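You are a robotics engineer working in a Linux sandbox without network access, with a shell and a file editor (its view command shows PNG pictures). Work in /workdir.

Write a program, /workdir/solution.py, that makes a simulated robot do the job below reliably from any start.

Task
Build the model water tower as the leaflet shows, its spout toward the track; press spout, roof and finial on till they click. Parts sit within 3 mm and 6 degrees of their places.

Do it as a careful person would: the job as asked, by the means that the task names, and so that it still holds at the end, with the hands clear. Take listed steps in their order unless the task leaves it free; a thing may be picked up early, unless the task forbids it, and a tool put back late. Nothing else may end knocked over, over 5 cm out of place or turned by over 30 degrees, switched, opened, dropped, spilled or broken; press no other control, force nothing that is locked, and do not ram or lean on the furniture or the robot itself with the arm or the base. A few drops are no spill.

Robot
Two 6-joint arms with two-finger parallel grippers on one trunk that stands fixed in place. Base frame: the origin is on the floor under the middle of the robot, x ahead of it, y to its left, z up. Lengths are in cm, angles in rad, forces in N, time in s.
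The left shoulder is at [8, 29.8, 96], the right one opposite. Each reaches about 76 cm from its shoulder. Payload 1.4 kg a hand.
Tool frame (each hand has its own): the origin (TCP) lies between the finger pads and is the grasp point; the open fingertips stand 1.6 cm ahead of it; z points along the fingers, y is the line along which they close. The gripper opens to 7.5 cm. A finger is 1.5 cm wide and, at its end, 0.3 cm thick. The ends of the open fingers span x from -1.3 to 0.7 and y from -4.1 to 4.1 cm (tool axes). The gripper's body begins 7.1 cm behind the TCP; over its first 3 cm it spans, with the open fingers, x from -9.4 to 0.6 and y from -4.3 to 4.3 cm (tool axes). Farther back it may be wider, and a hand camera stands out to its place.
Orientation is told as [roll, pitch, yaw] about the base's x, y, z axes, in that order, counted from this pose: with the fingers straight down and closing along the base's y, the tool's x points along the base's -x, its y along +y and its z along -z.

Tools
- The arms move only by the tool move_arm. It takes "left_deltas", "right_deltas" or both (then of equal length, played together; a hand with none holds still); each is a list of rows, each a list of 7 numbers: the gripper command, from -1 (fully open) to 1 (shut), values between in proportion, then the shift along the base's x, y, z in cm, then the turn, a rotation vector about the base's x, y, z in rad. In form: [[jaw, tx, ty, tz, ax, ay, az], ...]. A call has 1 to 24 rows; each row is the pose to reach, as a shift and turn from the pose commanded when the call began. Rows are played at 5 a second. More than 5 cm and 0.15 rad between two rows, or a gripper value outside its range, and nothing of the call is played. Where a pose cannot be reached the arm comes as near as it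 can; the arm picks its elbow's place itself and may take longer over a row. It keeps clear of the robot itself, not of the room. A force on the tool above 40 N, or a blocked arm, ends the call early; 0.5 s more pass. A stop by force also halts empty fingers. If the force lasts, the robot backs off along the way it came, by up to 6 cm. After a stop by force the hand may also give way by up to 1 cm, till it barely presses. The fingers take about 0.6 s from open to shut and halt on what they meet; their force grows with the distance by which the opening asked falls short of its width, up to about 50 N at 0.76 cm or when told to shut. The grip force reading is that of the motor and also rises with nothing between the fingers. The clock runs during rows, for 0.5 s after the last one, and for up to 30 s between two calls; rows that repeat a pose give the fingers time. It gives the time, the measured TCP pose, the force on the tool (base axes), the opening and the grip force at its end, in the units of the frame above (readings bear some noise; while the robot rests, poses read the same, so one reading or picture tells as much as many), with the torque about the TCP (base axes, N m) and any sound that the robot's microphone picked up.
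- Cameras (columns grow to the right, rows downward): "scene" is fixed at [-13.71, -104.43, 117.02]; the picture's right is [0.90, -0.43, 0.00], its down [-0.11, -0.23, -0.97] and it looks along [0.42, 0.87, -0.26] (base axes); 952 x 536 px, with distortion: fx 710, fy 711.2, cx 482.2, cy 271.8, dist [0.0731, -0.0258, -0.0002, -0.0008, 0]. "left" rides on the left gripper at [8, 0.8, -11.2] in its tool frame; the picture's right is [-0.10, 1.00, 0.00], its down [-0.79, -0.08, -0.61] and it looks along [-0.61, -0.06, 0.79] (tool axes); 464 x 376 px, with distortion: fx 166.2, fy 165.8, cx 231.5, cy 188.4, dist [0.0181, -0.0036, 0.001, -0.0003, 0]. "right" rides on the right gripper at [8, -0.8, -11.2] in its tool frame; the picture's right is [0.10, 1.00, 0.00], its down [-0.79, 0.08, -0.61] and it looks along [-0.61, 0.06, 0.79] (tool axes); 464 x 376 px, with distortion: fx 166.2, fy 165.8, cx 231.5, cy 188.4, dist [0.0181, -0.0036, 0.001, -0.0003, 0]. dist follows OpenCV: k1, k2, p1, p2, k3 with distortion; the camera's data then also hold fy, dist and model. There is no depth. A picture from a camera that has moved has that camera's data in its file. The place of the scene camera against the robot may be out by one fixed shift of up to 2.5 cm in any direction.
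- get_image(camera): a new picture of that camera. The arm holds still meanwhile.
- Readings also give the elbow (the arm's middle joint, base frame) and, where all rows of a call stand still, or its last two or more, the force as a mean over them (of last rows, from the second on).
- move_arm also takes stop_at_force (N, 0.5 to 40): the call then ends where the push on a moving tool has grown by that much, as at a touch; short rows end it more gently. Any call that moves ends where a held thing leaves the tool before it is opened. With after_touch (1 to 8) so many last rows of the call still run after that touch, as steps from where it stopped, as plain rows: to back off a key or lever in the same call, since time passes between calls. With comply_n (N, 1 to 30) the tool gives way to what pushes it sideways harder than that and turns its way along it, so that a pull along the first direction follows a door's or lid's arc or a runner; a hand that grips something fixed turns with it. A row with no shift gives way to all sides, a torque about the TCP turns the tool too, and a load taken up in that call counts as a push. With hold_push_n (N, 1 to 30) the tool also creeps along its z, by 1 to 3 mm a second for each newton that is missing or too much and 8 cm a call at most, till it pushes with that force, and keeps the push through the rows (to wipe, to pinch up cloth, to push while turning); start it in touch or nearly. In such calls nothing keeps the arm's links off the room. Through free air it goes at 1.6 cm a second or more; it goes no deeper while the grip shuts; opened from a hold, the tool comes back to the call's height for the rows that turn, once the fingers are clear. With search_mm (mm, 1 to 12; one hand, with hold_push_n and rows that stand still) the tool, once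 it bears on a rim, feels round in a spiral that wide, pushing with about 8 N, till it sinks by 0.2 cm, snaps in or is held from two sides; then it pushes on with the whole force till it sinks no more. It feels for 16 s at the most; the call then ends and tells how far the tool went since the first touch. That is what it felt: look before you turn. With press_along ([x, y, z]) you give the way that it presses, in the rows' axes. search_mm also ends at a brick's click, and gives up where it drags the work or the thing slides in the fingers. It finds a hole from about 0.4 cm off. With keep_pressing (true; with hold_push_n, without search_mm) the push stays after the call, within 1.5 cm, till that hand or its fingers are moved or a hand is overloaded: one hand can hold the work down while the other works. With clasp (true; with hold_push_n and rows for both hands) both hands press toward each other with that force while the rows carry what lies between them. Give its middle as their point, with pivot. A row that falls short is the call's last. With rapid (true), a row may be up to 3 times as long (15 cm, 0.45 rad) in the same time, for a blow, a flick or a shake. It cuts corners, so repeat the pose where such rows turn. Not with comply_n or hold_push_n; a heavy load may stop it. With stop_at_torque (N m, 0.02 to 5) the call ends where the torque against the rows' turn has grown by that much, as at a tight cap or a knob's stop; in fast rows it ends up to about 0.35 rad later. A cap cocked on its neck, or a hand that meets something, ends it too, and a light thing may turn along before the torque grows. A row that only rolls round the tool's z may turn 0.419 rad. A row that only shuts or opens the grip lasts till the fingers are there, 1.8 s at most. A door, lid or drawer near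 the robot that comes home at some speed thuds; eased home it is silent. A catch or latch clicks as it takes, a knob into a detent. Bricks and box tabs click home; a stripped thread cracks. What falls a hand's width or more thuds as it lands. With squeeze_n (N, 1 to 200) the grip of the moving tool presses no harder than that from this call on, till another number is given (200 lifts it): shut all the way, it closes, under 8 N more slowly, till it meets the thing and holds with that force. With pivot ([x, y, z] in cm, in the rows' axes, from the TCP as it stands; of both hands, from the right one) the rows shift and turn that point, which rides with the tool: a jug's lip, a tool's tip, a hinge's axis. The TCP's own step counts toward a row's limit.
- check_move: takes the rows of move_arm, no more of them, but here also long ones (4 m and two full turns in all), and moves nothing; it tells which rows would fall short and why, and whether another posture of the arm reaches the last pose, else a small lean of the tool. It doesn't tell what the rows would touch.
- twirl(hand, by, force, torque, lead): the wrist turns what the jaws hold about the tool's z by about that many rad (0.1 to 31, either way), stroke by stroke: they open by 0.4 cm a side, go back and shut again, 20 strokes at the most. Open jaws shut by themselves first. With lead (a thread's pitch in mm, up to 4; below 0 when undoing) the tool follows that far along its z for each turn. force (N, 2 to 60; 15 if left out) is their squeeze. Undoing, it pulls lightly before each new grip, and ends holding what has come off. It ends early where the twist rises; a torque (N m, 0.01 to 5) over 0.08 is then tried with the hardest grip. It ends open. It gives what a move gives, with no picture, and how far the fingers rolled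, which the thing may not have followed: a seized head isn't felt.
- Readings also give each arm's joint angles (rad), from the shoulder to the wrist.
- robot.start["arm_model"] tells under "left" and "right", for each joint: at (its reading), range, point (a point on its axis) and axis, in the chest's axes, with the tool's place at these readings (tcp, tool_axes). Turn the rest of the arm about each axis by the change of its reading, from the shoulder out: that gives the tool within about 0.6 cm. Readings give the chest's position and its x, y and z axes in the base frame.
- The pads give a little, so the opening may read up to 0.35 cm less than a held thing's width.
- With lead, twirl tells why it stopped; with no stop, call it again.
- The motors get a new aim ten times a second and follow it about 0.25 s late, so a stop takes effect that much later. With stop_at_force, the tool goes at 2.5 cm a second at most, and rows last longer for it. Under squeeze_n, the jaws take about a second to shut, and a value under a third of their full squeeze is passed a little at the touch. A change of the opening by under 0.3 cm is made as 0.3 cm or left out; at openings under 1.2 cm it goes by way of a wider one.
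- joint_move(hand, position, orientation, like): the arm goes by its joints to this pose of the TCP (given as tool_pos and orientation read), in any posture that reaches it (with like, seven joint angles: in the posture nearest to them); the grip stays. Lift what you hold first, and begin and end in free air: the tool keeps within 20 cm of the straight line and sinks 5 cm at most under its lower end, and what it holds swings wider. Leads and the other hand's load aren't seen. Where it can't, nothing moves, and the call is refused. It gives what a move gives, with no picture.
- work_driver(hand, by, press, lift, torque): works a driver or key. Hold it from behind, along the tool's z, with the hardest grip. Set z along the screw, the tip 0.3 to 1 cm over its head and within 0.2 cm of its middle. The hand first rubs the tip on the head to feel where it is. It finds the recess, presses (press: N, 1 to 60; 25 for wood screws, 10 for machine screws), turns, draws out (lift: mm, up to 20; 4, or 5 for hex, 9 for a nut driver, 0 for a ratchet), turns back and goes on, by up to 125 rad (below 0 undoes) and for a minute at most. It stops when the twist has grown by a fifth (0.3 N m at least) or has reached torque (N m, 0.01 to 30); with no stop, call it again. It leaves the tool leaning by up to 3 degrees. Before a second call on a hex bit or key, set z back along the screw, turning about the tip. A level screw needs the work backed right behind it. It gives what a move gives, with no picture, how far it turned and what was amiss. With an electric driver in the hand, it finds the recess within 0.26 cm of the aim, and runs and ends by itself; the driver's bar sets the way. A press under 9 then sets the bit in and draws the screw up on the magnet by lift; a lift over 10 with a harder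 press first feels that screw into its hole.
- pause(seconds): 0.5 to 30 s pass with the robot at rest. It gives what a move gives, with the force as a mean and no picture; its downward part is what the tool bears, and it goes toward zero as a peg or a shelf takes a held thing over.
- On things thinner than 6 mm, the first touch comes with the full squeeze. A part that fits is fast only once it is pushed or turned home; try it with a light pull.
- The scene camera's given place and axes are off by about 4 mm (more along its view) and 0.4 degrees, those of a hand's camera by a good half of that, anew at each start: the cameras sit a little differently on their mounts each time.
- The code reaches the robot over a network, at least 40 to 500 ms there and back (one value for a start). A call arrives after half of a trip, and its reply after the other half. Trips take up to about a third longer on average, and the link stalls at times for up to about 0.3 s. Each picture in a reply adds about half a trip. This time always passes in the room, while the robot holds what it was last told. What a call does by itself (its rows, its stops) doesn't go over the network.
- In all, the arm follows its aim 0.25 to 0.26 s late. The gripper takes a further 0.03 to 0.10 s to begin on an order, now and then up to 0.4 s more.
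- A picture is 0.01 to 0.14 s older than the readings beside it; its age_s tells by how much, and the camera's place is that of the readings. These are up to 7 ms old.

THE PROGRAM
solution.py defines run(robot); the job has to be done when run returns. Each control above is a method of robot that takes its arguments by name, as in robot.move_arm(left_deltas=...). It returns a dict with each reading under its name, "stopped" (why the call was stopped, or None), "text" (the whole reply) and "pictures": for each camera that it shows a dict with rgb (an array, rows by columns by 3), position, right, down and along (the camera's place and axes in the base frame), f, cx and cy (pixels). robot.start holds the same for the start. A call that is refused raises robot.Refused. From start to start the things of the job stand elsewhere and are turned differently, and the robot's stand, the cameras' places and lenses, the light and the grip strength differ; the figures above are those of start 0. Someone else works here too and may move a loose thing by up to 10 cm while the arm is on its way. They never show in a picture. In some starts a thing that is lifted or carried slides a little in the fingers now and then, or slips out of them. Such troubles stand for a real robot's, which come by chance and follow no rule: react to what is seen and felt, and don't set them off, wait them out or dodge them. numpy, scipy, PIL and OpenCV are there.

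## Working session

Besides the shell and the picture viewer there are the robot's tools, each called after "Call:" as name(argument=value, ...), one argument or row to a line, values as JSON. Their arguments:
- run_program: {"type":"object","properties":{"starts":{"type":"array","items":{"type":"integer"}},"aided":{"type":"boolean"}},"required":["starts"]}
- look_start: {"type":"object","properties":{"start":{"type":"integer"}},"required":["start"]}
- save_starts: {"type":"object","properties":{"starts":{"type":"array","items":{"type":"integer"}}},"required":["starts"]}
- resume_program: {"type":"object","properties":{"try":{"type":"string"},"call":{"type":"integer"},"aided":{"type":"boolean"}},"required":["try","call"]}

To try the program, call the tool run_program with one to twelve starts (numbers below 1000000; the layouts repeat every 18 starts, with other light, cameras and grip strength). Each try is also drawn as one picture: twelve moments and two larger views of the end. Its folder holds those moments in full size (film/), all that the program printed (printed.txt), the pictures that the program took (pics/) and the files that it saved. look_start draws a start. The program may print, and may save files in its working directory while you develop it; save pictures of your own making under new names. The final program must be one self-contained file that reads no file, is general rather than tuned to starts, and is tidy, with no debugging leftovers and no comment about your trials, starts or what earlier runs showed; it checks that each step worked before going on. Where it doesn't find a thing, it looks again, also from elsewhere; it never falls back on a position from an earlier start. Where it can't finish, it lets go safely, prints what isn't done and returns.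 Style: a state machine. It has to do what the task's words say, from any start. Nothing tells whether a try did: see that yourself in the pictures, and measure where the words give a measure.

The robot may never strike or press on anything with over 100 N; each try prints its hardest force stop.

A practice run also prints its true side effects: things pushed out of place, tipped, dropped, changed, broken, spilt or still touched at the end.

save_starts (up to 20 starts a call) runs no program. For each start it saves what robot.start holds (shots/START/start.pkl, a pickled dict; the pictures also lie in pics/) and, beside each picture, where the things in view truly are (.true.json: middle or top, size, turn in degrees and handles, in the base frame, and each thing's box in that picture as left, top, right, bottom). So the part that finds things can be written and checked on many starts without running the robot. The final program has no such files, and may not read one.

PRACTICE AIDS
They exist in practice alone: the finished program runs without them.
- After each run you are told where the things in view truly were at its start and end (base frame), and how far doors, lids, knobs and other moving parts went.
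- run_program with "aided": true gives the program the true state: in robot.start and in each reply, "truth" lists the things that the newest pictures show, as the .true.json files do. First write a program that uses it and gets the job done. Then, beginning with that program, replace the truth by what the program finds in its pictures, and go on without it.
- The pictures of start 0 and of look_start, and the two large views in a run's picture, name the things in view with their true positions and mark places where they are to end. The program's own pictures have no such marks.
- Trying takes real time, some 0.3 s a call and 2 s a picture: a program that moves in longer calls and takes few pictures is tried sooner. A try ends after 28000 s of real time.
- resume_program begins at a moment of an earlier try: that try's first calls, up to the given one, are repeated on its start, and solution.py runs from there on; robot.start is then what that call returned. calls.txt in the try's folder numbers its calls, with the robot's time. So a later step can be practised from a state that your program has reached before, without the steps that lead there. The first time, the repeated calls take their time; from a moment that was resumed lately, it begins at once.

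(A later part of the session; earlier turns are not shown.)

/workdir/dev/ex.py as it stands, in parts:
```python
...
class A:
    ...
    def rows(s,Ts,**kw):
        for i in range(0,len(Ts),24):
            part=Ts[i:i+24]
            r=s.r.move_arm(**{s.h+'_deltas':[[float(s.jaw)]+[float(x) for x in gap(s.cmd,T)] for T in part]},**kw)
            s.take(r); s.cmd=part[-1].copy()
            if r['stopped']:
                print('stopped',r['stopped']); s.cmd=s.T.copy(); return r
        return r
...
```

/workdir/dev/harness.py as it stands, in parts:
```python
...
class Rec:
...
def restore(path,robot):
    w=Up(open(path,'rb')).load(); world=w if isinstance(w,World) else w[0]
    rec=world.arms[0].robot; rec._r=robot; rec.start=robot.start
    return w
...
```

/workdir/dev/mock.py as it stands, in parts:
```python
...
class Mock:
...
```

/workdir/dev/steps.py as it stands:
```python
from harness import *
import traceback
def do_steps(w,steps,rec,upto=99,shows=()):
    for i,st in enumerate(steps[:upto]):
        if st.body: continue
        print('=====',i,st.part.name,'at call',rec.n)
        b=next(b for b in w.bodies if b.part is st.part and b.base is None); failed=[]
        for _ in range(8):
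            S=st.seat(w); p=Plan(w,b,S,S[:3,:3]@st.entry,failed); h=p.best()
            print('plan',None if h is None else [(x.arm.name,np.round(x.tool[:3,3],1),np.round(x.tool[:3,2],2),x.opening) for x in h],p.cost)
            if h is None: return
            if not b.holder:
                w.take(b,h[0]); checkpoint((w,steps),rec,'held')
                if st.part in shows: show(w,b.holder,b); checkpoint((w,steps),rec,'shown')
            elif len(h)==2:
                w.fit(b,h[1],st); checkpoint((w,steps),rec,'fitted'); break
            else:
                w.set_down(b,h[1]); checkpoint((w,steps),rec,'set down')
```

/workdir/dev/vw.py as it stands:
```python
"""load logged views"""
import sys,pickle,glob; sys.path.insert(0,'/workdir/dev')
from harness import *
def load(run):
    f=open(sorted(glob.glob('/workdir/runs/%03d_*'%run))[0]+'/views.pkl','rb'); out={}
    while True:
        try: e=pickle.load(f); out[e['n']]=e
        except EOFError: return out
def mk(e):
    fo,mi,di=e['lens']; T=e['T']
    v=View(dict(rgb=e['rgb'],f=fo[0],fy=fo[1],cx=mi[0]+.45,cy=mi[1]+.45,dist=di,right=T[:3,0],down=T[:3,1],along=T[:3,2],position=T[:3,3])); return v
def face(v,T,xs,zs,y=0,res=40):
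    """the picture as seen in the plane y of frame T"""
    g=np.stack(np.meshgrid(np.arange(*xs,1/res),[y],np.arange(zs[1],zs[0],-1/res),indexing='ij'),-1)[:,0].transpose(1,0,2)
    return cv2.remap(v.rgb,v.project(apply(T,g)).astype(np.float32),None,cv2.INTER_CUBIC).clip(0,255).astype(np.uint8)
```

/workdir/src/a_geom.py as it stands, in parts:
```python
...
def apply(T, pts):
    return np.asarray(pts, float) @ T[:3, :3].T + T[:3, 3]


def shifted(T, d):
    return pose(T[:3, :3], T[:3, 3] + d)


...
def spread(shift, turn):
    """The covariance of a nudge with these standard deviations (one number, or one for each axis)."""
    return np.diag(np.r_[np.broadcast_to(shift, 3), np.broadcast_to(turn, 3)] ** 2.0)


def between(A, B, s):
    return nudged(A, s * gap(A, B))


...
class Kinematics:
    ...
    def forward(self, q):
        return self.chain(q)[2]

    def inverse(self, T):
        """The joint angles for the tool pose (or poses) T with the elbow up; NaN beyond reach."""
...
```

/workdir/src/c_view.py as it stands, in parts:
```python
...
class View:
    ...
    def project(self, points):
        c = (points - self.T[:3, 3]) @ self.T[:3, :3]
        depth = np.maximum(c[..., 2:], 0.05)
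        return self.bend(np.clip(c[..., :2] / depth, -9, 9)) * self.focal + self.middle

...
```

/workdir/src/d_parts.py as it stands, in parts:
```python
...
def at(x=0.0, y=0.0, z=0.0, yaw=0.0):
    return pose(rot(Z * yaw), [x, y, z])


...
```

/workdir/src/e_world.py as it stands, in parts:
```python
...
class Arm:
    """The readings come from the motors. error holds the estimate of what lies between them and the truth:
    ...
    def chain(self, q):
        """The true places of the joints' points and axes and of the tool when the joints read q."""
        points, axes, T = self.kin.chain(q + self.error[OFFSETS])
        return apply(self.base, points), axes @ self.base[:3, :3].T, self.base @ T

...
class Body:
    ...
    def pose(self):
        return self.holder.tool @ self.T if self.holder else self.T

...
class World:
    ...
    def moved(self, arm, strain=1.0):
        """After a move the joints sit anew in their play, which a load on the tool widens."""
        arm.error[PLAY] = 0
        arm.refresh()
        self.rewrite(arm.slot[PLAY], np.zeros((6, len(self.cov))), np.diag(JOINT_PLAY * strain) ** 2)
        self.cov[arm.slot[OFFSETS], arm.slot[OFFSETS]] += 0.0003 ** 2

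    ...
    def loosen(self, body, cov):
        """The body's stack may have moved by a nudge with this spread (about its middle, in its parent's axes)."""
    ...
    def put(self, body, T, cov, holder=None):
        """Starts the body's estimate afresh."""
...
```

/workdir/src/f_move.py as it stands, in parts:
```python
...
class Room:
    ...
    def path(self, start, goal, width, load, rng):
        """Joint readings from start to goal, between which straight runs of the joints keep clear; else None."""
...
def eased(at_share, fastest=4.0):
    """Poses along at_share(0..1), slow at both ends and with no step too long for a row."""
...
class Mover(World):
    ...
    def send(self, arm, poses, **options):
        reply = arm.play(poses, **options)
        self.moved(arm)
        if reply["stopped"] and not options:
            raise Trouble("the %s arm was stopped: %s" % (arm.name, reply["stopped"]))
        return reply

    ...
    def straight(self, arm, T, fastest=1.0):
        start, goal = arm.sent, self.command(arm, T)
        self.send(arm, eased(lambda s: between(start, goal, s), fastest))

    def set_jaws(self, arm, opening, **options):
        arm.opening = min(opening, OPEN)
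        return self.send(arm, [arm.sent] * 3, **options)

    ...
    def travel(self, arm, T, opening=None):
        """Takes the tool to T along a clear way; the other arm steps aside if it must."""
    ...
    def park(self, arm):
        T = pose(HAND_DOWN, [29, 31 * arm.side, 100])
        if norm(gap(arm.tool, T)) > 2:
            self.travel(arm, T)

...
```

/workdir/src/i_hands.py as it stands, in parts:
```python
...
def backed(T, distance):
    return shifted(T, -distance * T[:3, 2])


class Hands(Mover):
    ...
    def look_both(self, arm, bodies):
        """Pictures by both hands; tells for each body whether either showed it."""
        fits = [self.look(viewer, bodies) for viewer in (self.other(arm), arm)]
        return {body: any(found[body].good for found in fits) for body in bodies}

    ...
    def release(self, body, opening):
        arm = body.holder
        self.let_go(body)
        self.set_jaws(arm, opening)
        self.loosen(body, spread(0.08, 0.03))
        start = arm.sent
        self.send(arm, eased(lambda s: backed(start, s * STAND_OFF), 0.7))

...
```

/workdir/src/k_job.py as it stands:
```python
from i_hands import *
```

View /workdir/m.png

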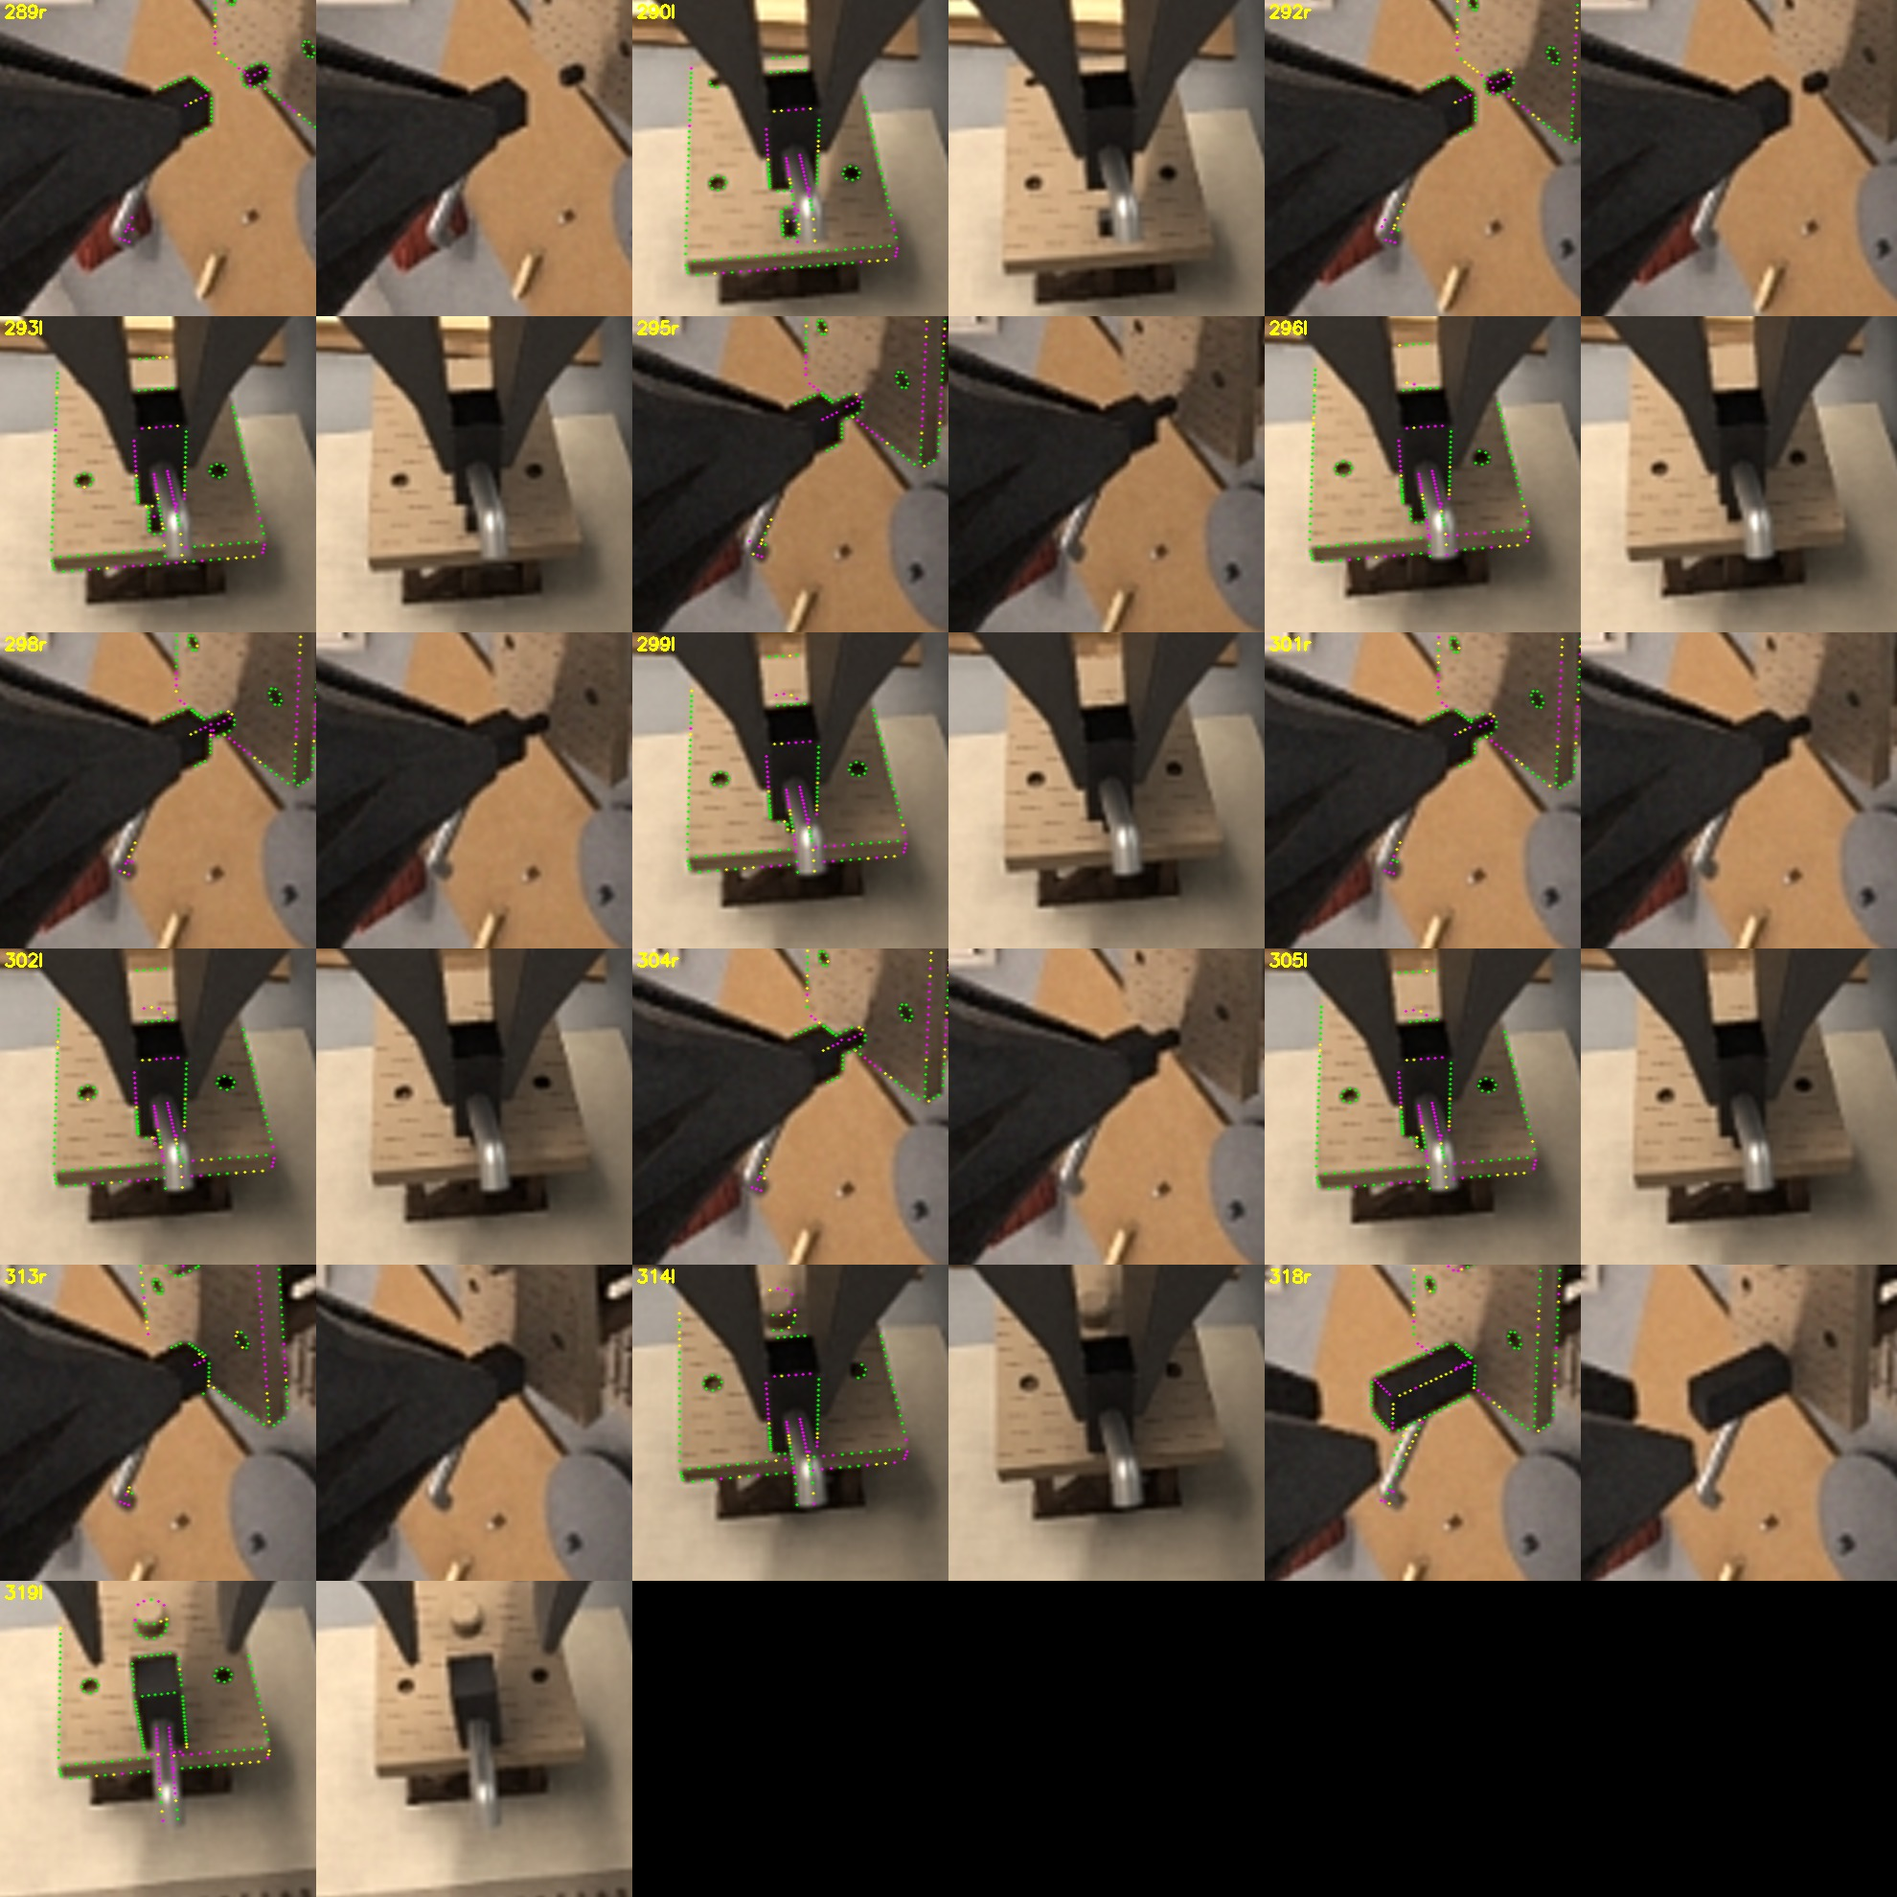

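```bash
cd /workdir && cat >> dev/harness.py <<'EOF'
_play=Arm.play
def play(self,poses,**o):
    r=_play(self,poses,**o)
    with open('moves.pkl','ab') as f: pickle.dump(dict(n=self.robot.n,hand=self.name,sent=poses[-1],read=self.read,qs=self.kin.inverse(poses[-1]),q=self.q,force=self.force,torque=np.array(r[self.name+'_wrist_torque']),o=o,stopped=r['stopped']),f)
    return r
Arm.play=play
EOF
cat > solution.py <<'EOF'
import sys; sys.path.insert(0,'/workdir/dev')
from steps import *
def run(robot):
    w,steps=restore('/workdir/runs/014_start4/ck0319.pkl',robot); rec=w.arms[0].robot
    F,P,S=w.bodies[0],w.bodies[7],w.bodies[8]; arm=w.arms[0]
    # grip again and press
    start=arm.sent; w.send(arm,eased(lambda s: backed(start,-s*STAND_OFF),0.7))
    w.set_jaws(arm,0); w.put(S,inv(arm.tool)@S.pose,spread(.1,.04),arm)
    w.look_both(arm,[P,S]); top=arm.sent
    for d in np.arange(0.3,3.7,0.4):
        r=w.send(arm,[shifted(top,-d*Z)]*3)
        w.loosen(P,spread(.05,.02)); w.loosen(S,spread(.03,.02)); w.moved(arm,3)
        w.look_both(arm,[P,S])
        print('d %.1f'%d,'F',arm.force,r['left_wrist_torque'],'read',gap(top,arm.read),'\n    P',gap(at(z=6.13),inv(F.T)@P.T),'S',gap(at(0,-3.9,.78),inv(P.T)@S.pose),[k for k in r if 'left' not in k and 'right' not in k], r.get('heard'))
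        if 'snap' in r['text']: print(r['text']); break
        if arm.force[2]>30: break
    w.send(arm,[shifted(top,-d*Z*s) for s in (.6,.3,.1,.1)]); w.release(S,2.8); w.loosen(P,spread(.05,.02)); w.look_both(arm,[P,S])
    print('    P',gap(at(z=6.13),inv(F.T)@P.T),'S',gap(at(0,-3.9,.78),inv(P.T)@S.pose))
EOF
```

```text
(no output)
```

Call:
resume_program(
  try="014_start4",
  call=319,
  aided=true,
)

```text
start 4: the program ran to its end; ended at 516 s after 36 calls; force stops 0; side effects: none; picture: runs/015_start4/film.png
truly, at the start (base frame, cm): water tower footing middle [31.5, -9.4, 73.0], turned -167.0 degrees; frost casing middle [43.3, -34.7, 76.1], turned -96.0 degrees; trestle bent middle [32.4, -28.9, 76.6], turned -88.0 degrees; trestle bent middle [42.4, -28.4, 76.6], turned -88.0 degrees; tank platform middle [41.0, 25.0, 73.7], turned -25.0 degrees; water tank middle [49.3, 25.1, 74.8], turned 83.0 degrees; tower ladder middle [42.8, -38.4, 79.2], turned -88.0 degrees; water spout middle [47.2, 15.8, 73.2], turned -86.0 degrees; tank roof middle [30.8, 4.9, 74.2], turned 4.0 degrees; roof finial middle [31.7, 24.3, 73.2], turned 54.0 degrees; tank parts rack middle [41.2, 13.8, 72.8], turned -98.0 degrees; trestle parts rack middle [37.6, -33.1, 72.8], turned -88.0 degrees; water tower leaflet middle [69.0, -7.2, 85.3], turned -86.0 degrees
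truly, at the end (base frame, cm): water tower footing middle [31.5, -9.4, 73.0], turned -167.0 degrees; frost casing middle [31.9, -11.2, 76.7], turned -167.0 degrees; trestle bent middle [31.4, -9.1, 77.0], turned 13.0 degrees; trestle bent middle [32.3, -13.1, 77.0], turned 13.0 degrees; tank platform middle [31.7, -10.3, 81.3], turned -167.0 degrees; water tank middle [49.3, 25.1, 74.8], turned 83.0 degrees; tower ladder middle [42.8, -38.4, 79.2], turned -88.0 degrees; water spout middle [30.6, -5.5, 82.2], turned -167.0 degrees; tank roof middle [30.8, 4.9, 74.2], turned 4.0 degrees; roof finial middle [31.7, 24.3, 73.2], turned 54.0 degrees; trestle parts rack middle [37.6, -33.1, 72.8], turned -88.0 degrees; tank parts rack middle [41.2, 13.8, 72.8], turned -98.0 degrees; water tower leaflet middle [69.0, -7.2, 85.3], turned -86.0 degrees
1  0.143 -0.473  0.003 -0.003 -0.002] 
    P [-0.133  0.069  0.574  0.211  0.006  0.018] S [ 0.017 -0.103  0.123 -0.156 -0.014 -0.038] ['stopped', 'text', 'time_s', 'chest position', 'chest axes', 'truth', 'pictures'] None
   #337 look r platform[ok m0.61 n101 s0] spout[BAD m0.59 n7 s1]
   #338 look l platform[ok m0.72 n74 s2] spout[ok m0.57 n37 s0]
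d 1.9 F [-0.9  2.  18.8] [-0.39, -0.11, -0.06] read [-0.105  0.136 -0.566  0.002 -0.003 -0.001] 
    P [-0.14   0.07   0.587  0.215  0.006  0.019] S [ 0.021 -0.12   0.077 -0.168 -0.016 -0.036] ['stopped', 'text', 'time_s', 'chest position', 'chest axes', 'truth', 'pictures'] None
   #340 look r platform[ok m0.63 n99 s0] spout[BAD m0.00 n0 s0]
   #341 look l platform[ok m0.69 n75 s2] spout[ok m0.56 n37 s0]
d 2.3 F [-1.2  1.1 25. ] [-0.48, -0.14, -0.06] read [-0.12   0.16  -0.716  0.003 -0.004 -0.001] 
    P [-0.144  0.072  0.582  0.221  0.005  0.015] S [ 0.018 -0.12   0.07  -0.167 -0.011 -0.034] ['stopped', 'text', 'time_s', 'chest position', 'chest axes', 'truth', 'pictures'] None
   #343 look r platform[ok m0.61 n99 s1] spout[BAD m0.00 n0 s0]
   #344 look l platform[ok m0.70 n75 s2] spout[ok m0.55 n37 s0]
d 2.7 F [-0.7  2.1 27.4] [-0.54, -0.13, -0.07] read [-0.233  0.224 -0.855  0.007 -0.002 -0.   ] 
    P [-0.149  0.107  0.576  0.22   0.006  0.015] S [ 0.017 -0.109  0.053 -0.158 -0.012 -0.034] ['stopped', 'text', 'time_s', 'chest position', 'chest axes', 'truth', 'pictures'] None
   #346 look r platform[ok m0.62 n99 s1] spout[BAD m0.00 n0 s0]
   #347 look l platform[ok m0.72 n75 s5] spout[ok m0.56 n37 s0]
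d 3.1 F [-0.4  0.5 28.3] [-0.57, -0.13, -0.06] read [-0.249  0.255 -1.211  0.005 -0.002 -0.001] 
    P [-0.139  0.201  0.6    0.222  0.01   0.012] S [ 0.011 -0.061  0.004 -0.142 -0.011 -0.035] ['stopped', 'text', 'time_s', 'chest position', 'chest axes', 'truth', 'pictures'] None
   #349 look r platform[BAD m0.24 n97 s4] spout[BAD m0.00 n0 s0]
   #350 look l platform[BAD m0.33 n97 s31] spout[ok m0.59 n33 s0]
d 3.5 F [-2.5  2.1 30.5] [-0.64, -0.15, -0.05] read [ 0.106 -0.649 -1.554 -0.033 -0.012 -0.002] 
    P [-0.138  0.201  0.6    0.222  0.01   0.012] S [-0.004  1.068 -0.416 -0.1   -0.01  -0.043] ['stopped', 'text', 'time_s', 'chest position', 'chest axes', 'truth', 'pictures'] None
   #354 look r platform[ok m0.66 n104 s12] spout[ok m0.62 n37 s12]
   #355 look l platform[ok m0.72 n88 s1] spout[ok m0.65 n40 s14]
    P [-0.053 -0.013  0.477  0.145  0.007  0.005] S [-0.047 -0.166  0.167  0.018  0.001 -0.033]
```

```bash
cd /workdir && grep -v ' look ' runs/015_start4/printed.txt | cut -c1-150 | head -12; python - <<'EOF'
import sys; sys.path.insert(0,'dev')
from vw import *
V=load(15); ims=[]
for n,e in V.items():
    if e['hand']!='right': continue
    v=mk(e); c=apply(e['poses'][7],[0,-1,0]); m=v.project(c); up=v.project(c+Z)-m; a=math.atan2(up[0],-up[1]); sc=2.6
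    M=cv2.getRotationMatrix2D(tuple(map(float,m)),np.degrees(a),sc); M[:,2]+=np.array([200,170])-m
    im=cv2.warpAffine(e['rgb'],M,(400,380),flags=cv2.INTER_CUBIC); cv2.putText(im,str(n),(4,18),0,0.6,(255,255,0),2); ims.append(im)
while len(ims)%4: ims.append(ims[0]*0)
cv2.imwrite('m.png',np.vstack([np.hstack(ims[i:i+4]) for i in range(0,len(ims),4)])[...,::-1])
EOF
```

```text
d 0.3 F [ 0.2 -0.3  0.8] [-0.01, 0.02, 0.0] read [-0.038  0.035 -0.099  0.001 -0.002 -0.002] 
    P [-0.091  0.075  0.454  0.142  0.011  0.007] S [ 0.008 -0.061  0.177 -0.084 -0.024 -0.024] ['stopped', 'text', 'time_s', 'chest position', 'chest
d 0.7 F [ 0.7 -3.   8.3] [-0.18, -0.1, -0.01] read [-0.05   0.06  -0.253  0.003 -0.002 -0.003] 
    P [-0.118  0.092  0.562  0.192  0.008  0.016] S [ 0.018 -0.081  0.147 -0.137 -0.017 -0.038] ['stopped', 'text', 'time_s', 'chest position', 'chest
d 1.1 F [ 2.3 -3.7 13. ] [-0.25, -0.06, -0.01] read [-0.066  0.075 -0.346  0.003 -0.001 -0.002] 
    P [-0.135  0.094  0.575  0.205  0.007  0.02 ] S [ 0.018 -0.091  0.142 -0.151 -0.018 -0.038] ['stopped', 'text', 'time_s', 'chest position', 'chest
d 1.5 F [-0.1  0.2 16.1] [-0.32, -0.1, -0.06] read [-0.091  0.143 -0.473  0.003 -0.003 -0.002] 
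    P [-0.133  0.069  0.574  0.211  0.006  0.018] S [ 0.017 -0.103  0.123 -0.156 -0.014 -0.038] ['stopped', 'text', 'time_s', 'chest position', 'chest
d 1.9 F [-0.9  2.  18.8] [-0.39, -0.11, -0.06] read [-0.105  0.136 -0.566  0.002 -0.003 -0.001] 
    P [-0.14   0.07   0.587  0.215  0.006  0.019] S [ 0.021 -0.12   0.077 -0.168 -0.016 -0.036] ['stopped', 'text', 'time_s', 'chest position', 'chest
d 2.3 F [-1.2  1.1 25. ] [-0.48, -0.14, -0.06] read [-0.12   0.16  -0.716  0.003 -0.004 -0.001] 
    P [-0.144  0.072  0.582  0.221  0.005  0.015] S [ 0.018 -0.12   0.07  -0.167 -0.011 -0.034] ['stopped', 'text', 'time_s', 'chest position', 'chest
```

View /workdir/m.png

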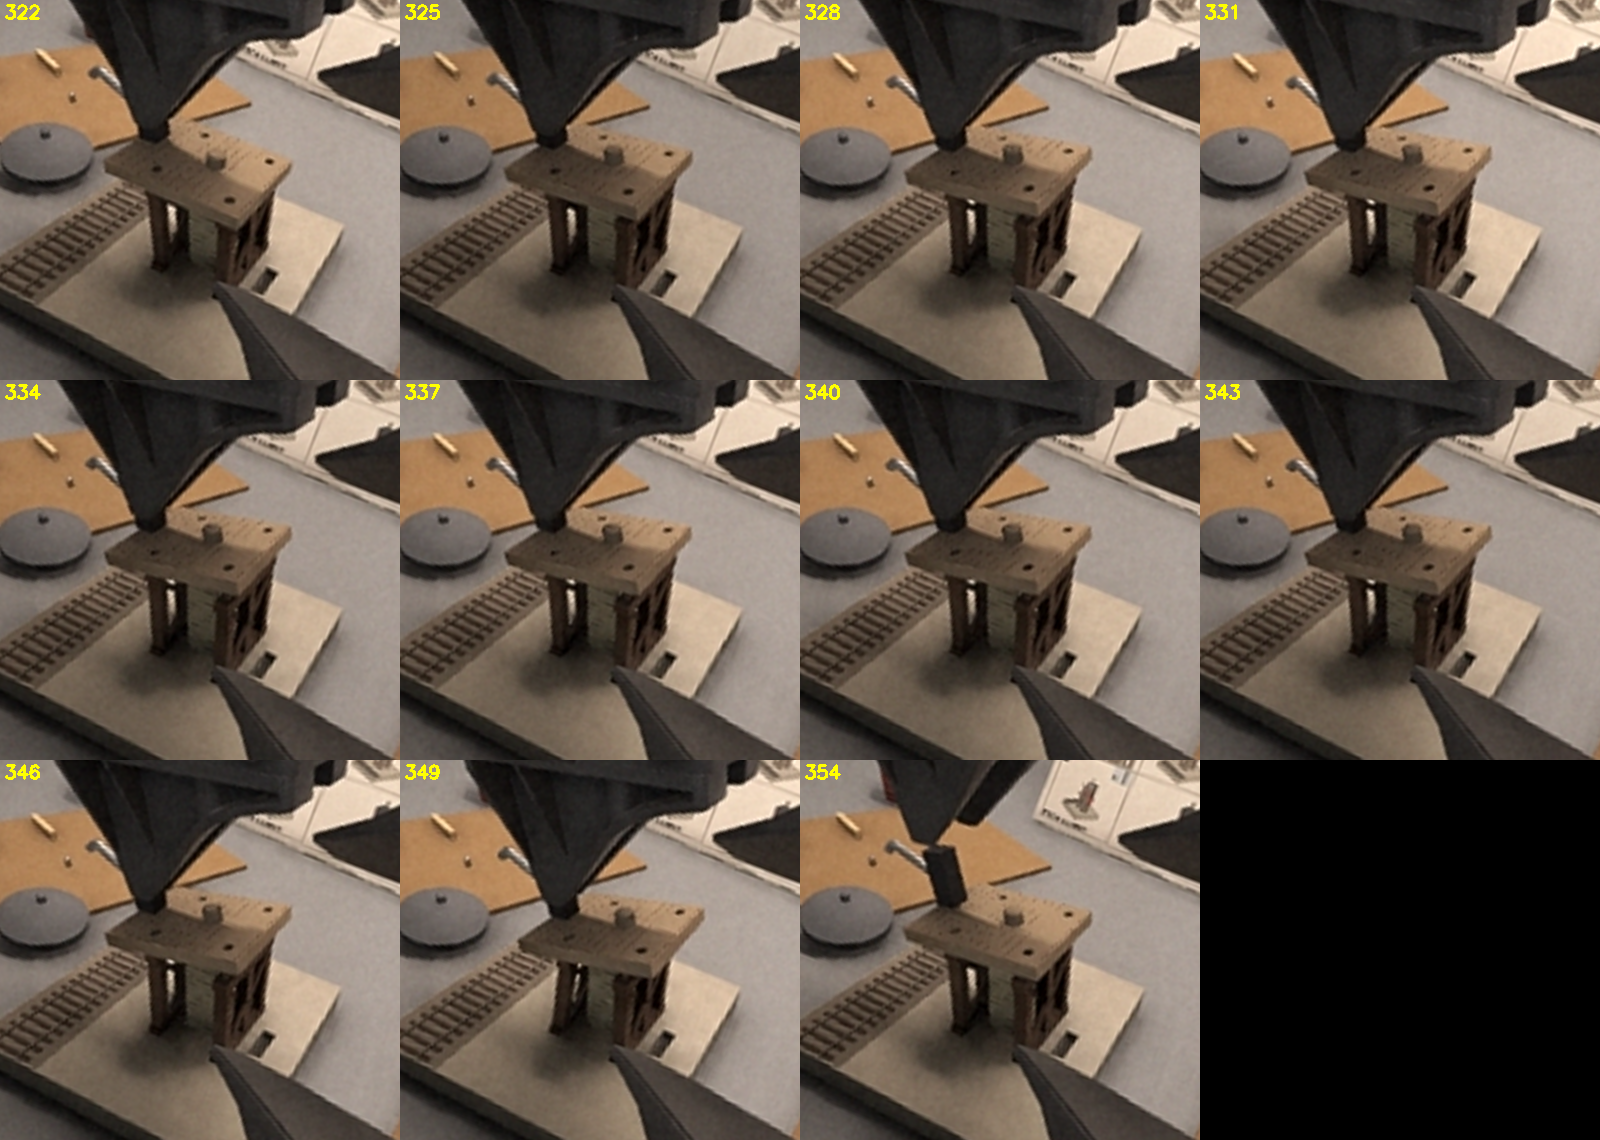

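```bash
cd /workdir && cat > dev/t21.py <<'EOF'
from vw import *
from mock import Mock
w=Hands(Mock(4)); rows=[]
for run in map(int,sys.argv[1:]):
  f=open(sorted(glob.glob('/workdir/runs/%03d_*'%run))[0]+'/moves.pkl','rb')
  while True:
    try: e=pickle.load(f)
    except EOFError: break
    a=w.arms[e['hand']=='right']; p,ax,T=a.kin.chain(e['q']); J=np.vstack([np.cross(ax,T[:3,3]-p).T/100,ax.T])
    tau=-J.T@np.r_[e['force'],e['torque']]; dq=e['qs']-e['q']; rows.append(np.r_[dq,tau])
    print(e['n'],dq,tau)
r=np.array(rows)
for j in range(6): print(j,np.polyfit(r[:,j],r[:,6+j],1,full=True)[:2])
EOF
cd dev; python t21.py 15
```

```text
320 [-0.   -0.    0.01 -0.01 -0.    0.  ] [ 0.06  0.75  0.15 -0.33 -0.04 -0.02]
321 [ 0.    0.    0.   -0.01 -0.    0.  ] [-0.15 -0.01  0.01  0.01  0.06 -0.01]
324 [ 0.    0.   -0.   -0.01 -0.    0.  ] [-0.    0.38  0.28  0.06  0.01  0.  ]
327 [ 0.    0.01  0.   -0.01 -0.    0.  ] [-0.52  4.09  2.86  0.67  0.11  0.01]
330 [-0.    0.01  0.01 -0.02 -0.    0.  ] [-0.12  6.31  4.35  0.92 -0.03  0.07]
333 [-0.    0.02  0.01 -0.03 -0.    0.  ] [-0.05  7.12  3.78 -0.19 -0.09  0.06]
336 [-0.    0.02  0.01 -0.04 -0.    0.  ] [ 0.13  8.08  3.86 -0.67 -0.15  0.04]
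339 [-0.    0.03  0.01 -0.04 -0.   -0.  ] [-0.21 10.86  5.47 -0.61 -0.07  0.02]
342 [-0.    0.03  0.02 -0.06 -0.   -0.  ] [ 0.21 11.81  5.82 -0.81 -0.22  0.06]
345 [-0.    0.03  0.02 -0.06 -0.   -0.  ] [-0.08 12.4   6.47 -0.45 -0.11  0.04]
348 [-0.    0.04  0.02 -0.04  0.   -0.  ] [-0.43 13.18  6.37 -0.93  0.06 -0.04]
351 [-0.    0.01 -0.    0.    0.    0.  ] [ 0.01 -0.35 -1.58 -1.51  0.04 -0.1 ]
352 [-0.  0. -0.  0.  0.  0.] [ 0.18 -0.43 -1.04 -0.89 -0.04 -0.02]
353 [-0. -0.  0.  0.  0. -0.] [-0.13 -0.66 -0.33  0.07  0.08 -0.  ]
0 (array([-79.98,  -0.13]), array([0.53]))
1 (array([376.16,  -0.01]), array([22.72]))
2 (array([367.45,  -0.11]), array([15.57]))
3 (array([ 4.54, -0.23]), array([5.39]))
4 (array([30.04,  0.01]), array([0.06]))
5 (array([-2.62,  0.01]), array([0.03]))
```

```bash
cd /workdir && cat > solution.py <<'EOF'
import sys; sys.path.insert(0,'/workdir/dev')
from steps import *
def run(robot):
    w,steps=restore('/workdir/runs/014_start4/ck0319.pkl',robot); rec=w.arms[0].robot
    L,arm=w.arms; w.park(L); w.set_jaws(arm,0)
    for R in (rot(Z*.5)@rot(-Y*.8)@HAND_DOWN, rot(Z*.5)@rot(X*.7)@rot(-Y*.3)@HAND_DOWN):
        tip=np.array([48,-8,72.]); T=pose(R,tip-1.5*R[:,2]); low=(apply(T,HAND_POINTS)[:,2]).min(); T=shifted(T,(72.3-low)*Z)
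        w.travel(arm,shifted(T,3*Z)); w.straight(arm,T); top=arm.sent
        print('cartesian')
        for d in (0.5,1,1.5,2,2.5,3):
            r=w.send(arm,[shifted(top,-d*Z)]*3); print(d,arm.force,gap(top,arm.read),arm.kin.inverse(arm.sent)-arm.q)
            if arm.force[2]>20: break
        w.send(arm,[between(arm.sent,top,.5),top,top]); w.send(arm,[shifted(top,-.5*Z)]*2); q0=arm.q; base=arm.read
        p,ax,T=arm.kin.chain(q0); J=np.cross(ax,T[:3,3]+1.5*T[:3,2]-p).T/100
        print('joint')
        for F in (4,8,12,16,20,10,0):
            C=arm.kin.forward(q0+J.T@(-F*Z)/[375,375,375,30,30,30]); r=w.send(arm,[between(arm.sent,C,.5),C,C,C]); print(F,arm.force,gap(base,arm.read),arm.kin.inverse(arm.sent)-arm.q)
        w.send(arm,[shifted(top,2*Z)]*2)
EOF
```

```text
(no output)
```

Call:
resume_program(
  try="014_start4",
  call=319,
  aided=true,
)

```text
start 4: the program ran to its end; ended at 543 s after 36 calls; force stops 0; side effects: none; picture: runs/016_start4/film.png
truly, at the start (base frame, cm): water tower footing middle [31.5, -9.4, 73.0], turned -167.0 degrees; frost casing middle [43.3, -34.7, 76.1], turned -96.0 degrees; trestle bent middle [32.4, -28.9, 76.6], turned -88.0 degrees; trestle bent middle [42.4, -28.4, 76.6], turned -88.0 degrees; tank platform middle [41.0, 25.0, 73.7], turned -25.0 degrees; water tank middle [49.3, 25.1, 74.8], turned 83.0 degrees; tower ladder middle [42.8, -38.4, 79.2], turned -88.0 degrees; water spout middle [47.2, 15.8, 73.2], turned -86.0 degrees; tank roof middle [30.8, 4.9, 74.2], turned 4.0 degrees; roof finial middle [31.7, 24.3, 73.2], turned 54.0 degrees; tank parts rack middle [41.2, 13.8, 72.8], turned -98.0 degrees; trestle parts rack middle [37.6, -33.1, 72.8], turned -88.0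 degrees; water tower leaflet middle [69.0, -7.2, 85.3], turned -86.0 degrees
truly, at the end (base frame, cm): water tower footing middle [31.5, -9.4, 73.0], turned -167.0 degrees; frost casing middle [31.9, -11.2, 76.7], turned -167.0 degrees; trestle bent middle [31.4, -9.2, 77.0], turned 13.0 degrees; trestle bent middle [32.3, -13.3, 77.0], turned 13.0 degrees; tank platform middle [31.7, -10.5, 81.0], turned -167.0 degrees; water tank middle [49.3, 25.1, 74.8], turned 83.0 degrees; tower ladder middle [42.8, -38.4, 79.2], turned -88.0 degrees; water spout middle [30.8, -5.8, 82.7], turned -167.0 degrees; tank roof middle [30.8, 4.9, 74.2], turned 4.0 degrees; roof finial middle [31.7, 24.3, 73.2], turned 54.0 degrees; water tower leaflet middle [69.0, -7.2, 85.3], turned -86.0 degrees; tank parts rack middle [41.2, 13.8, 72.8], turned -98.0 degrees; trestle parts rack middle [37.6, -33.1, 72.8], turned -88.0 degrees
cartesian
0.5 [-8.6 -4.7 12.3] [-0.02  -0.001 -0.31  -0.     0.003  0.002] [ 0.001  0.007  0.001 -0.011  0.002  0.001]
1 [-19.9 -11.3  31.1] [-0.03  -0.031 -0.49  -0.     0.003  0.002] [ 0.001  0.019 -0.002 -0.02   0.003  0.001]
joint
4 [-3.7 -1.9  8.8] [ 0.04  -0.1    0.     0.002 -0.    -0.002] [ 0.003  0.005  0.001  0.024  0.002 -0.   ]
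8 [-1.2 -1.1  7.1] [-0.04  -0.08  -0.04   0.    -0.001 -0.002] [ 0.001  0.009  0.002  0.048 -0.    -0.001]
12 [-4.5 -1.4 14.9] [-0.1   -0.09  -0.15   0.    -0.001 -0.002] [ 0.     0.012  0.002  0.073 -0.    -0.001]
16 [-4.8 -2.2 16.7] [-0.12  -0.15  -0.21   0.002 -0.    -0.002] [ 0.002  0.015  0.003  0.097  0.002 -0.001]
20 [-7.3 -3.3 22.3] [-0.23  -0.15  -0.3    0.    -0.001 -0.002] [ 0.     0.019  0.002  0.124 -0.    -0.001]
10 [-3.6 -1.  11.6] [-0.07  -0.09  -0.1    0.001  0.002 -0.001] [ 0.002  0.011  0.004  0.057  0.002 -0.   ]
0 [ 0.  -0.2  2.3] [ 0.05   0.01   0.07   0.002 -0.003 -0.002] [-0.     0.001 -0.002  0.006 -0.002 -0.002]
cartesian
0.5 [-2.6 -0.7  3.3] [-0.077  0.112 -0.163  0.006  0.004  0.   ] [-0.001  0.007 -0.002 -0.005  0.006 -0.003]
1 [-2.7 -3.9  8.7] [-0.147  0.192 -0.253  0.017  0.013 -0.003] [ 0.001  0.013 -0.003 -0.013  0.019 -0.008]
1.5 [-2.9 -4.8 11.9] [-0.187  0.192 -0.363  0.031  0.023 -0.006] [ 0.005  0.016  0.    -0.025  0.035 -0.01 ]
2 [-2.5 -8.8 16.4] [-0.197  0.192 -0.483  0.046  0.036 -0.011] [ 0.01   0.017  0.006 -0.038  0.052 -0.015]
2.5 [ -1.6 -10.7  19.1] [-0.237  0.202 -0.583  0.055  0.046 -0.018] [ 0.013  0.024  0.004 -0.045  0.062 -0.022]
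3 [ -1.  -13.4  22.7] [-0.287  0.212 -0.673  0.07   0.06  -0.021] [ 0.017  0.025  0.01  -0.06   0.08  -0.024]
joint
4 [-1.6  0.8  3.7] [ 0.01  -0.05  -0.01   0.004  0.001 -0.003] [ 0.002  0.005 -0.001  0.004  0.019 -0.006]
8 [4.5 0.  5.3] [-0.03  -0.03  -0.07   0.007  0.    -0.003] [ 0.002  0.01  -0.004  0.01   0.038 -0.011]
12 [ 4.  -0.6  8.3] [-0.01  -0.09  -0.15   0.005  0.007 -0.008] [ 0.004  0.01   0.003  0.005  0.053 -0.019]
16 [ 4.2 -1.1 10.4] [-0.03  -0.09  -0.21   0.006  0.011 -0.009] [ 0.004  0.011  0.01  -0.     0.07  -0.023]
20 [-1.5 -1.9 13.2] [-0.05  -0.13  -0.3    0.007  0.016 -0.009] [ 0.006  0.011  0.017 -0.006  0.089 -0.026]
10 [-1.2 -1.1  7. ] [-0.01  -0.07  -0.12   0.011  0.011 -0.009] [ 0.005  0.005  0.006  0.002  0.052 -0.017]
0 [-2.2  0.   1.1] [ 0.07   0.09   0.19   0.01   0.005 -0.002] [ 0.002 -0.002  0.008 -0.005  0.011 -0.003]
```

```bash
cd /workdir/dev; python t21.py 15 16 | tail -6
```

```text
0 (array([266.77,  -0.06]), array([13.18]))
1 (array([355.47,   0.26]), array([60.81]))
2 (array([273.85,   0.25]), array([82.5]))
3 (array([14.8 , -0.08]), array([11.08]))
4 (array([15.52,  0.01]), array([1.15]))
5 (array([11.37, -0.02]), array([0.12]))
```

```bash
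cd /workdir; stat -c '%y %n' runs/012_start4/ck0014.pkl runs/012_start4/ck0186.pkl runs/014_start4/ck0197.pkl runs/014_start4/ck0538.pkl runs/016_start4/film.png; nproc; du -sh runs; df -h /workdir | tail -1
```

```text
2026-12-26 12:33:43.647885942 +0000 runs/012_start4/ck0014.pkl
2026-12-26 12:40:09.075988378 +0000 runs/012_start4/ck0186.pkl
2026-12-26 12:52:48.545843331 +0000 runs/014_start4/ck0197.pkl
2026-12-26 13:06:05.139342870 +0000 runs/014_start4/ck0538.pkl
1970-01-01 00:00:00.000000000 +0000 runs/016_start4/film.png
2
525M	runs
/dev/vda        252G  3.3G   78G   5% /
```

```bash
cd /workdir && cat > solution.py <<'EOF'
import sys; sys.path.insert(0,'/workdir/dev')
from harness import *
def run(robot):
    rec=Rec(robot); w=Hands(rec); L,R=w.arms; shots=[]
    for a,ys in ((L,(32,10)),(R,(-30,-8))):
        for y,far in ((ys[0],0),(ys[0],1),(ys[1],1),(ys[1],0)):
            x=(35,47)[far]; az=0.6*math.atan2(y-29.8*a.side,x-8)
            w.travel(a,pose(rot(Z*az)@rot(-Y*0.35*far)@HAND_DOWN,[x,y,90]))
            r=rec.get_image(camera=a.name); p=dict(r['pictures'][a.name]); p['rgb']=np.array(p['rgb'])
            shots.append(dict(hand=a.name,picture=p,reads=[(b.read,b.q,b.width) for b in w.arms],truth=r.get('truth')))
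        if a is L: w.park(L)
    pickle.dump(dict(start=robot.start,shots=shots),open('survey.pkl','wb'))
EOF
```

```text
(no output)
```

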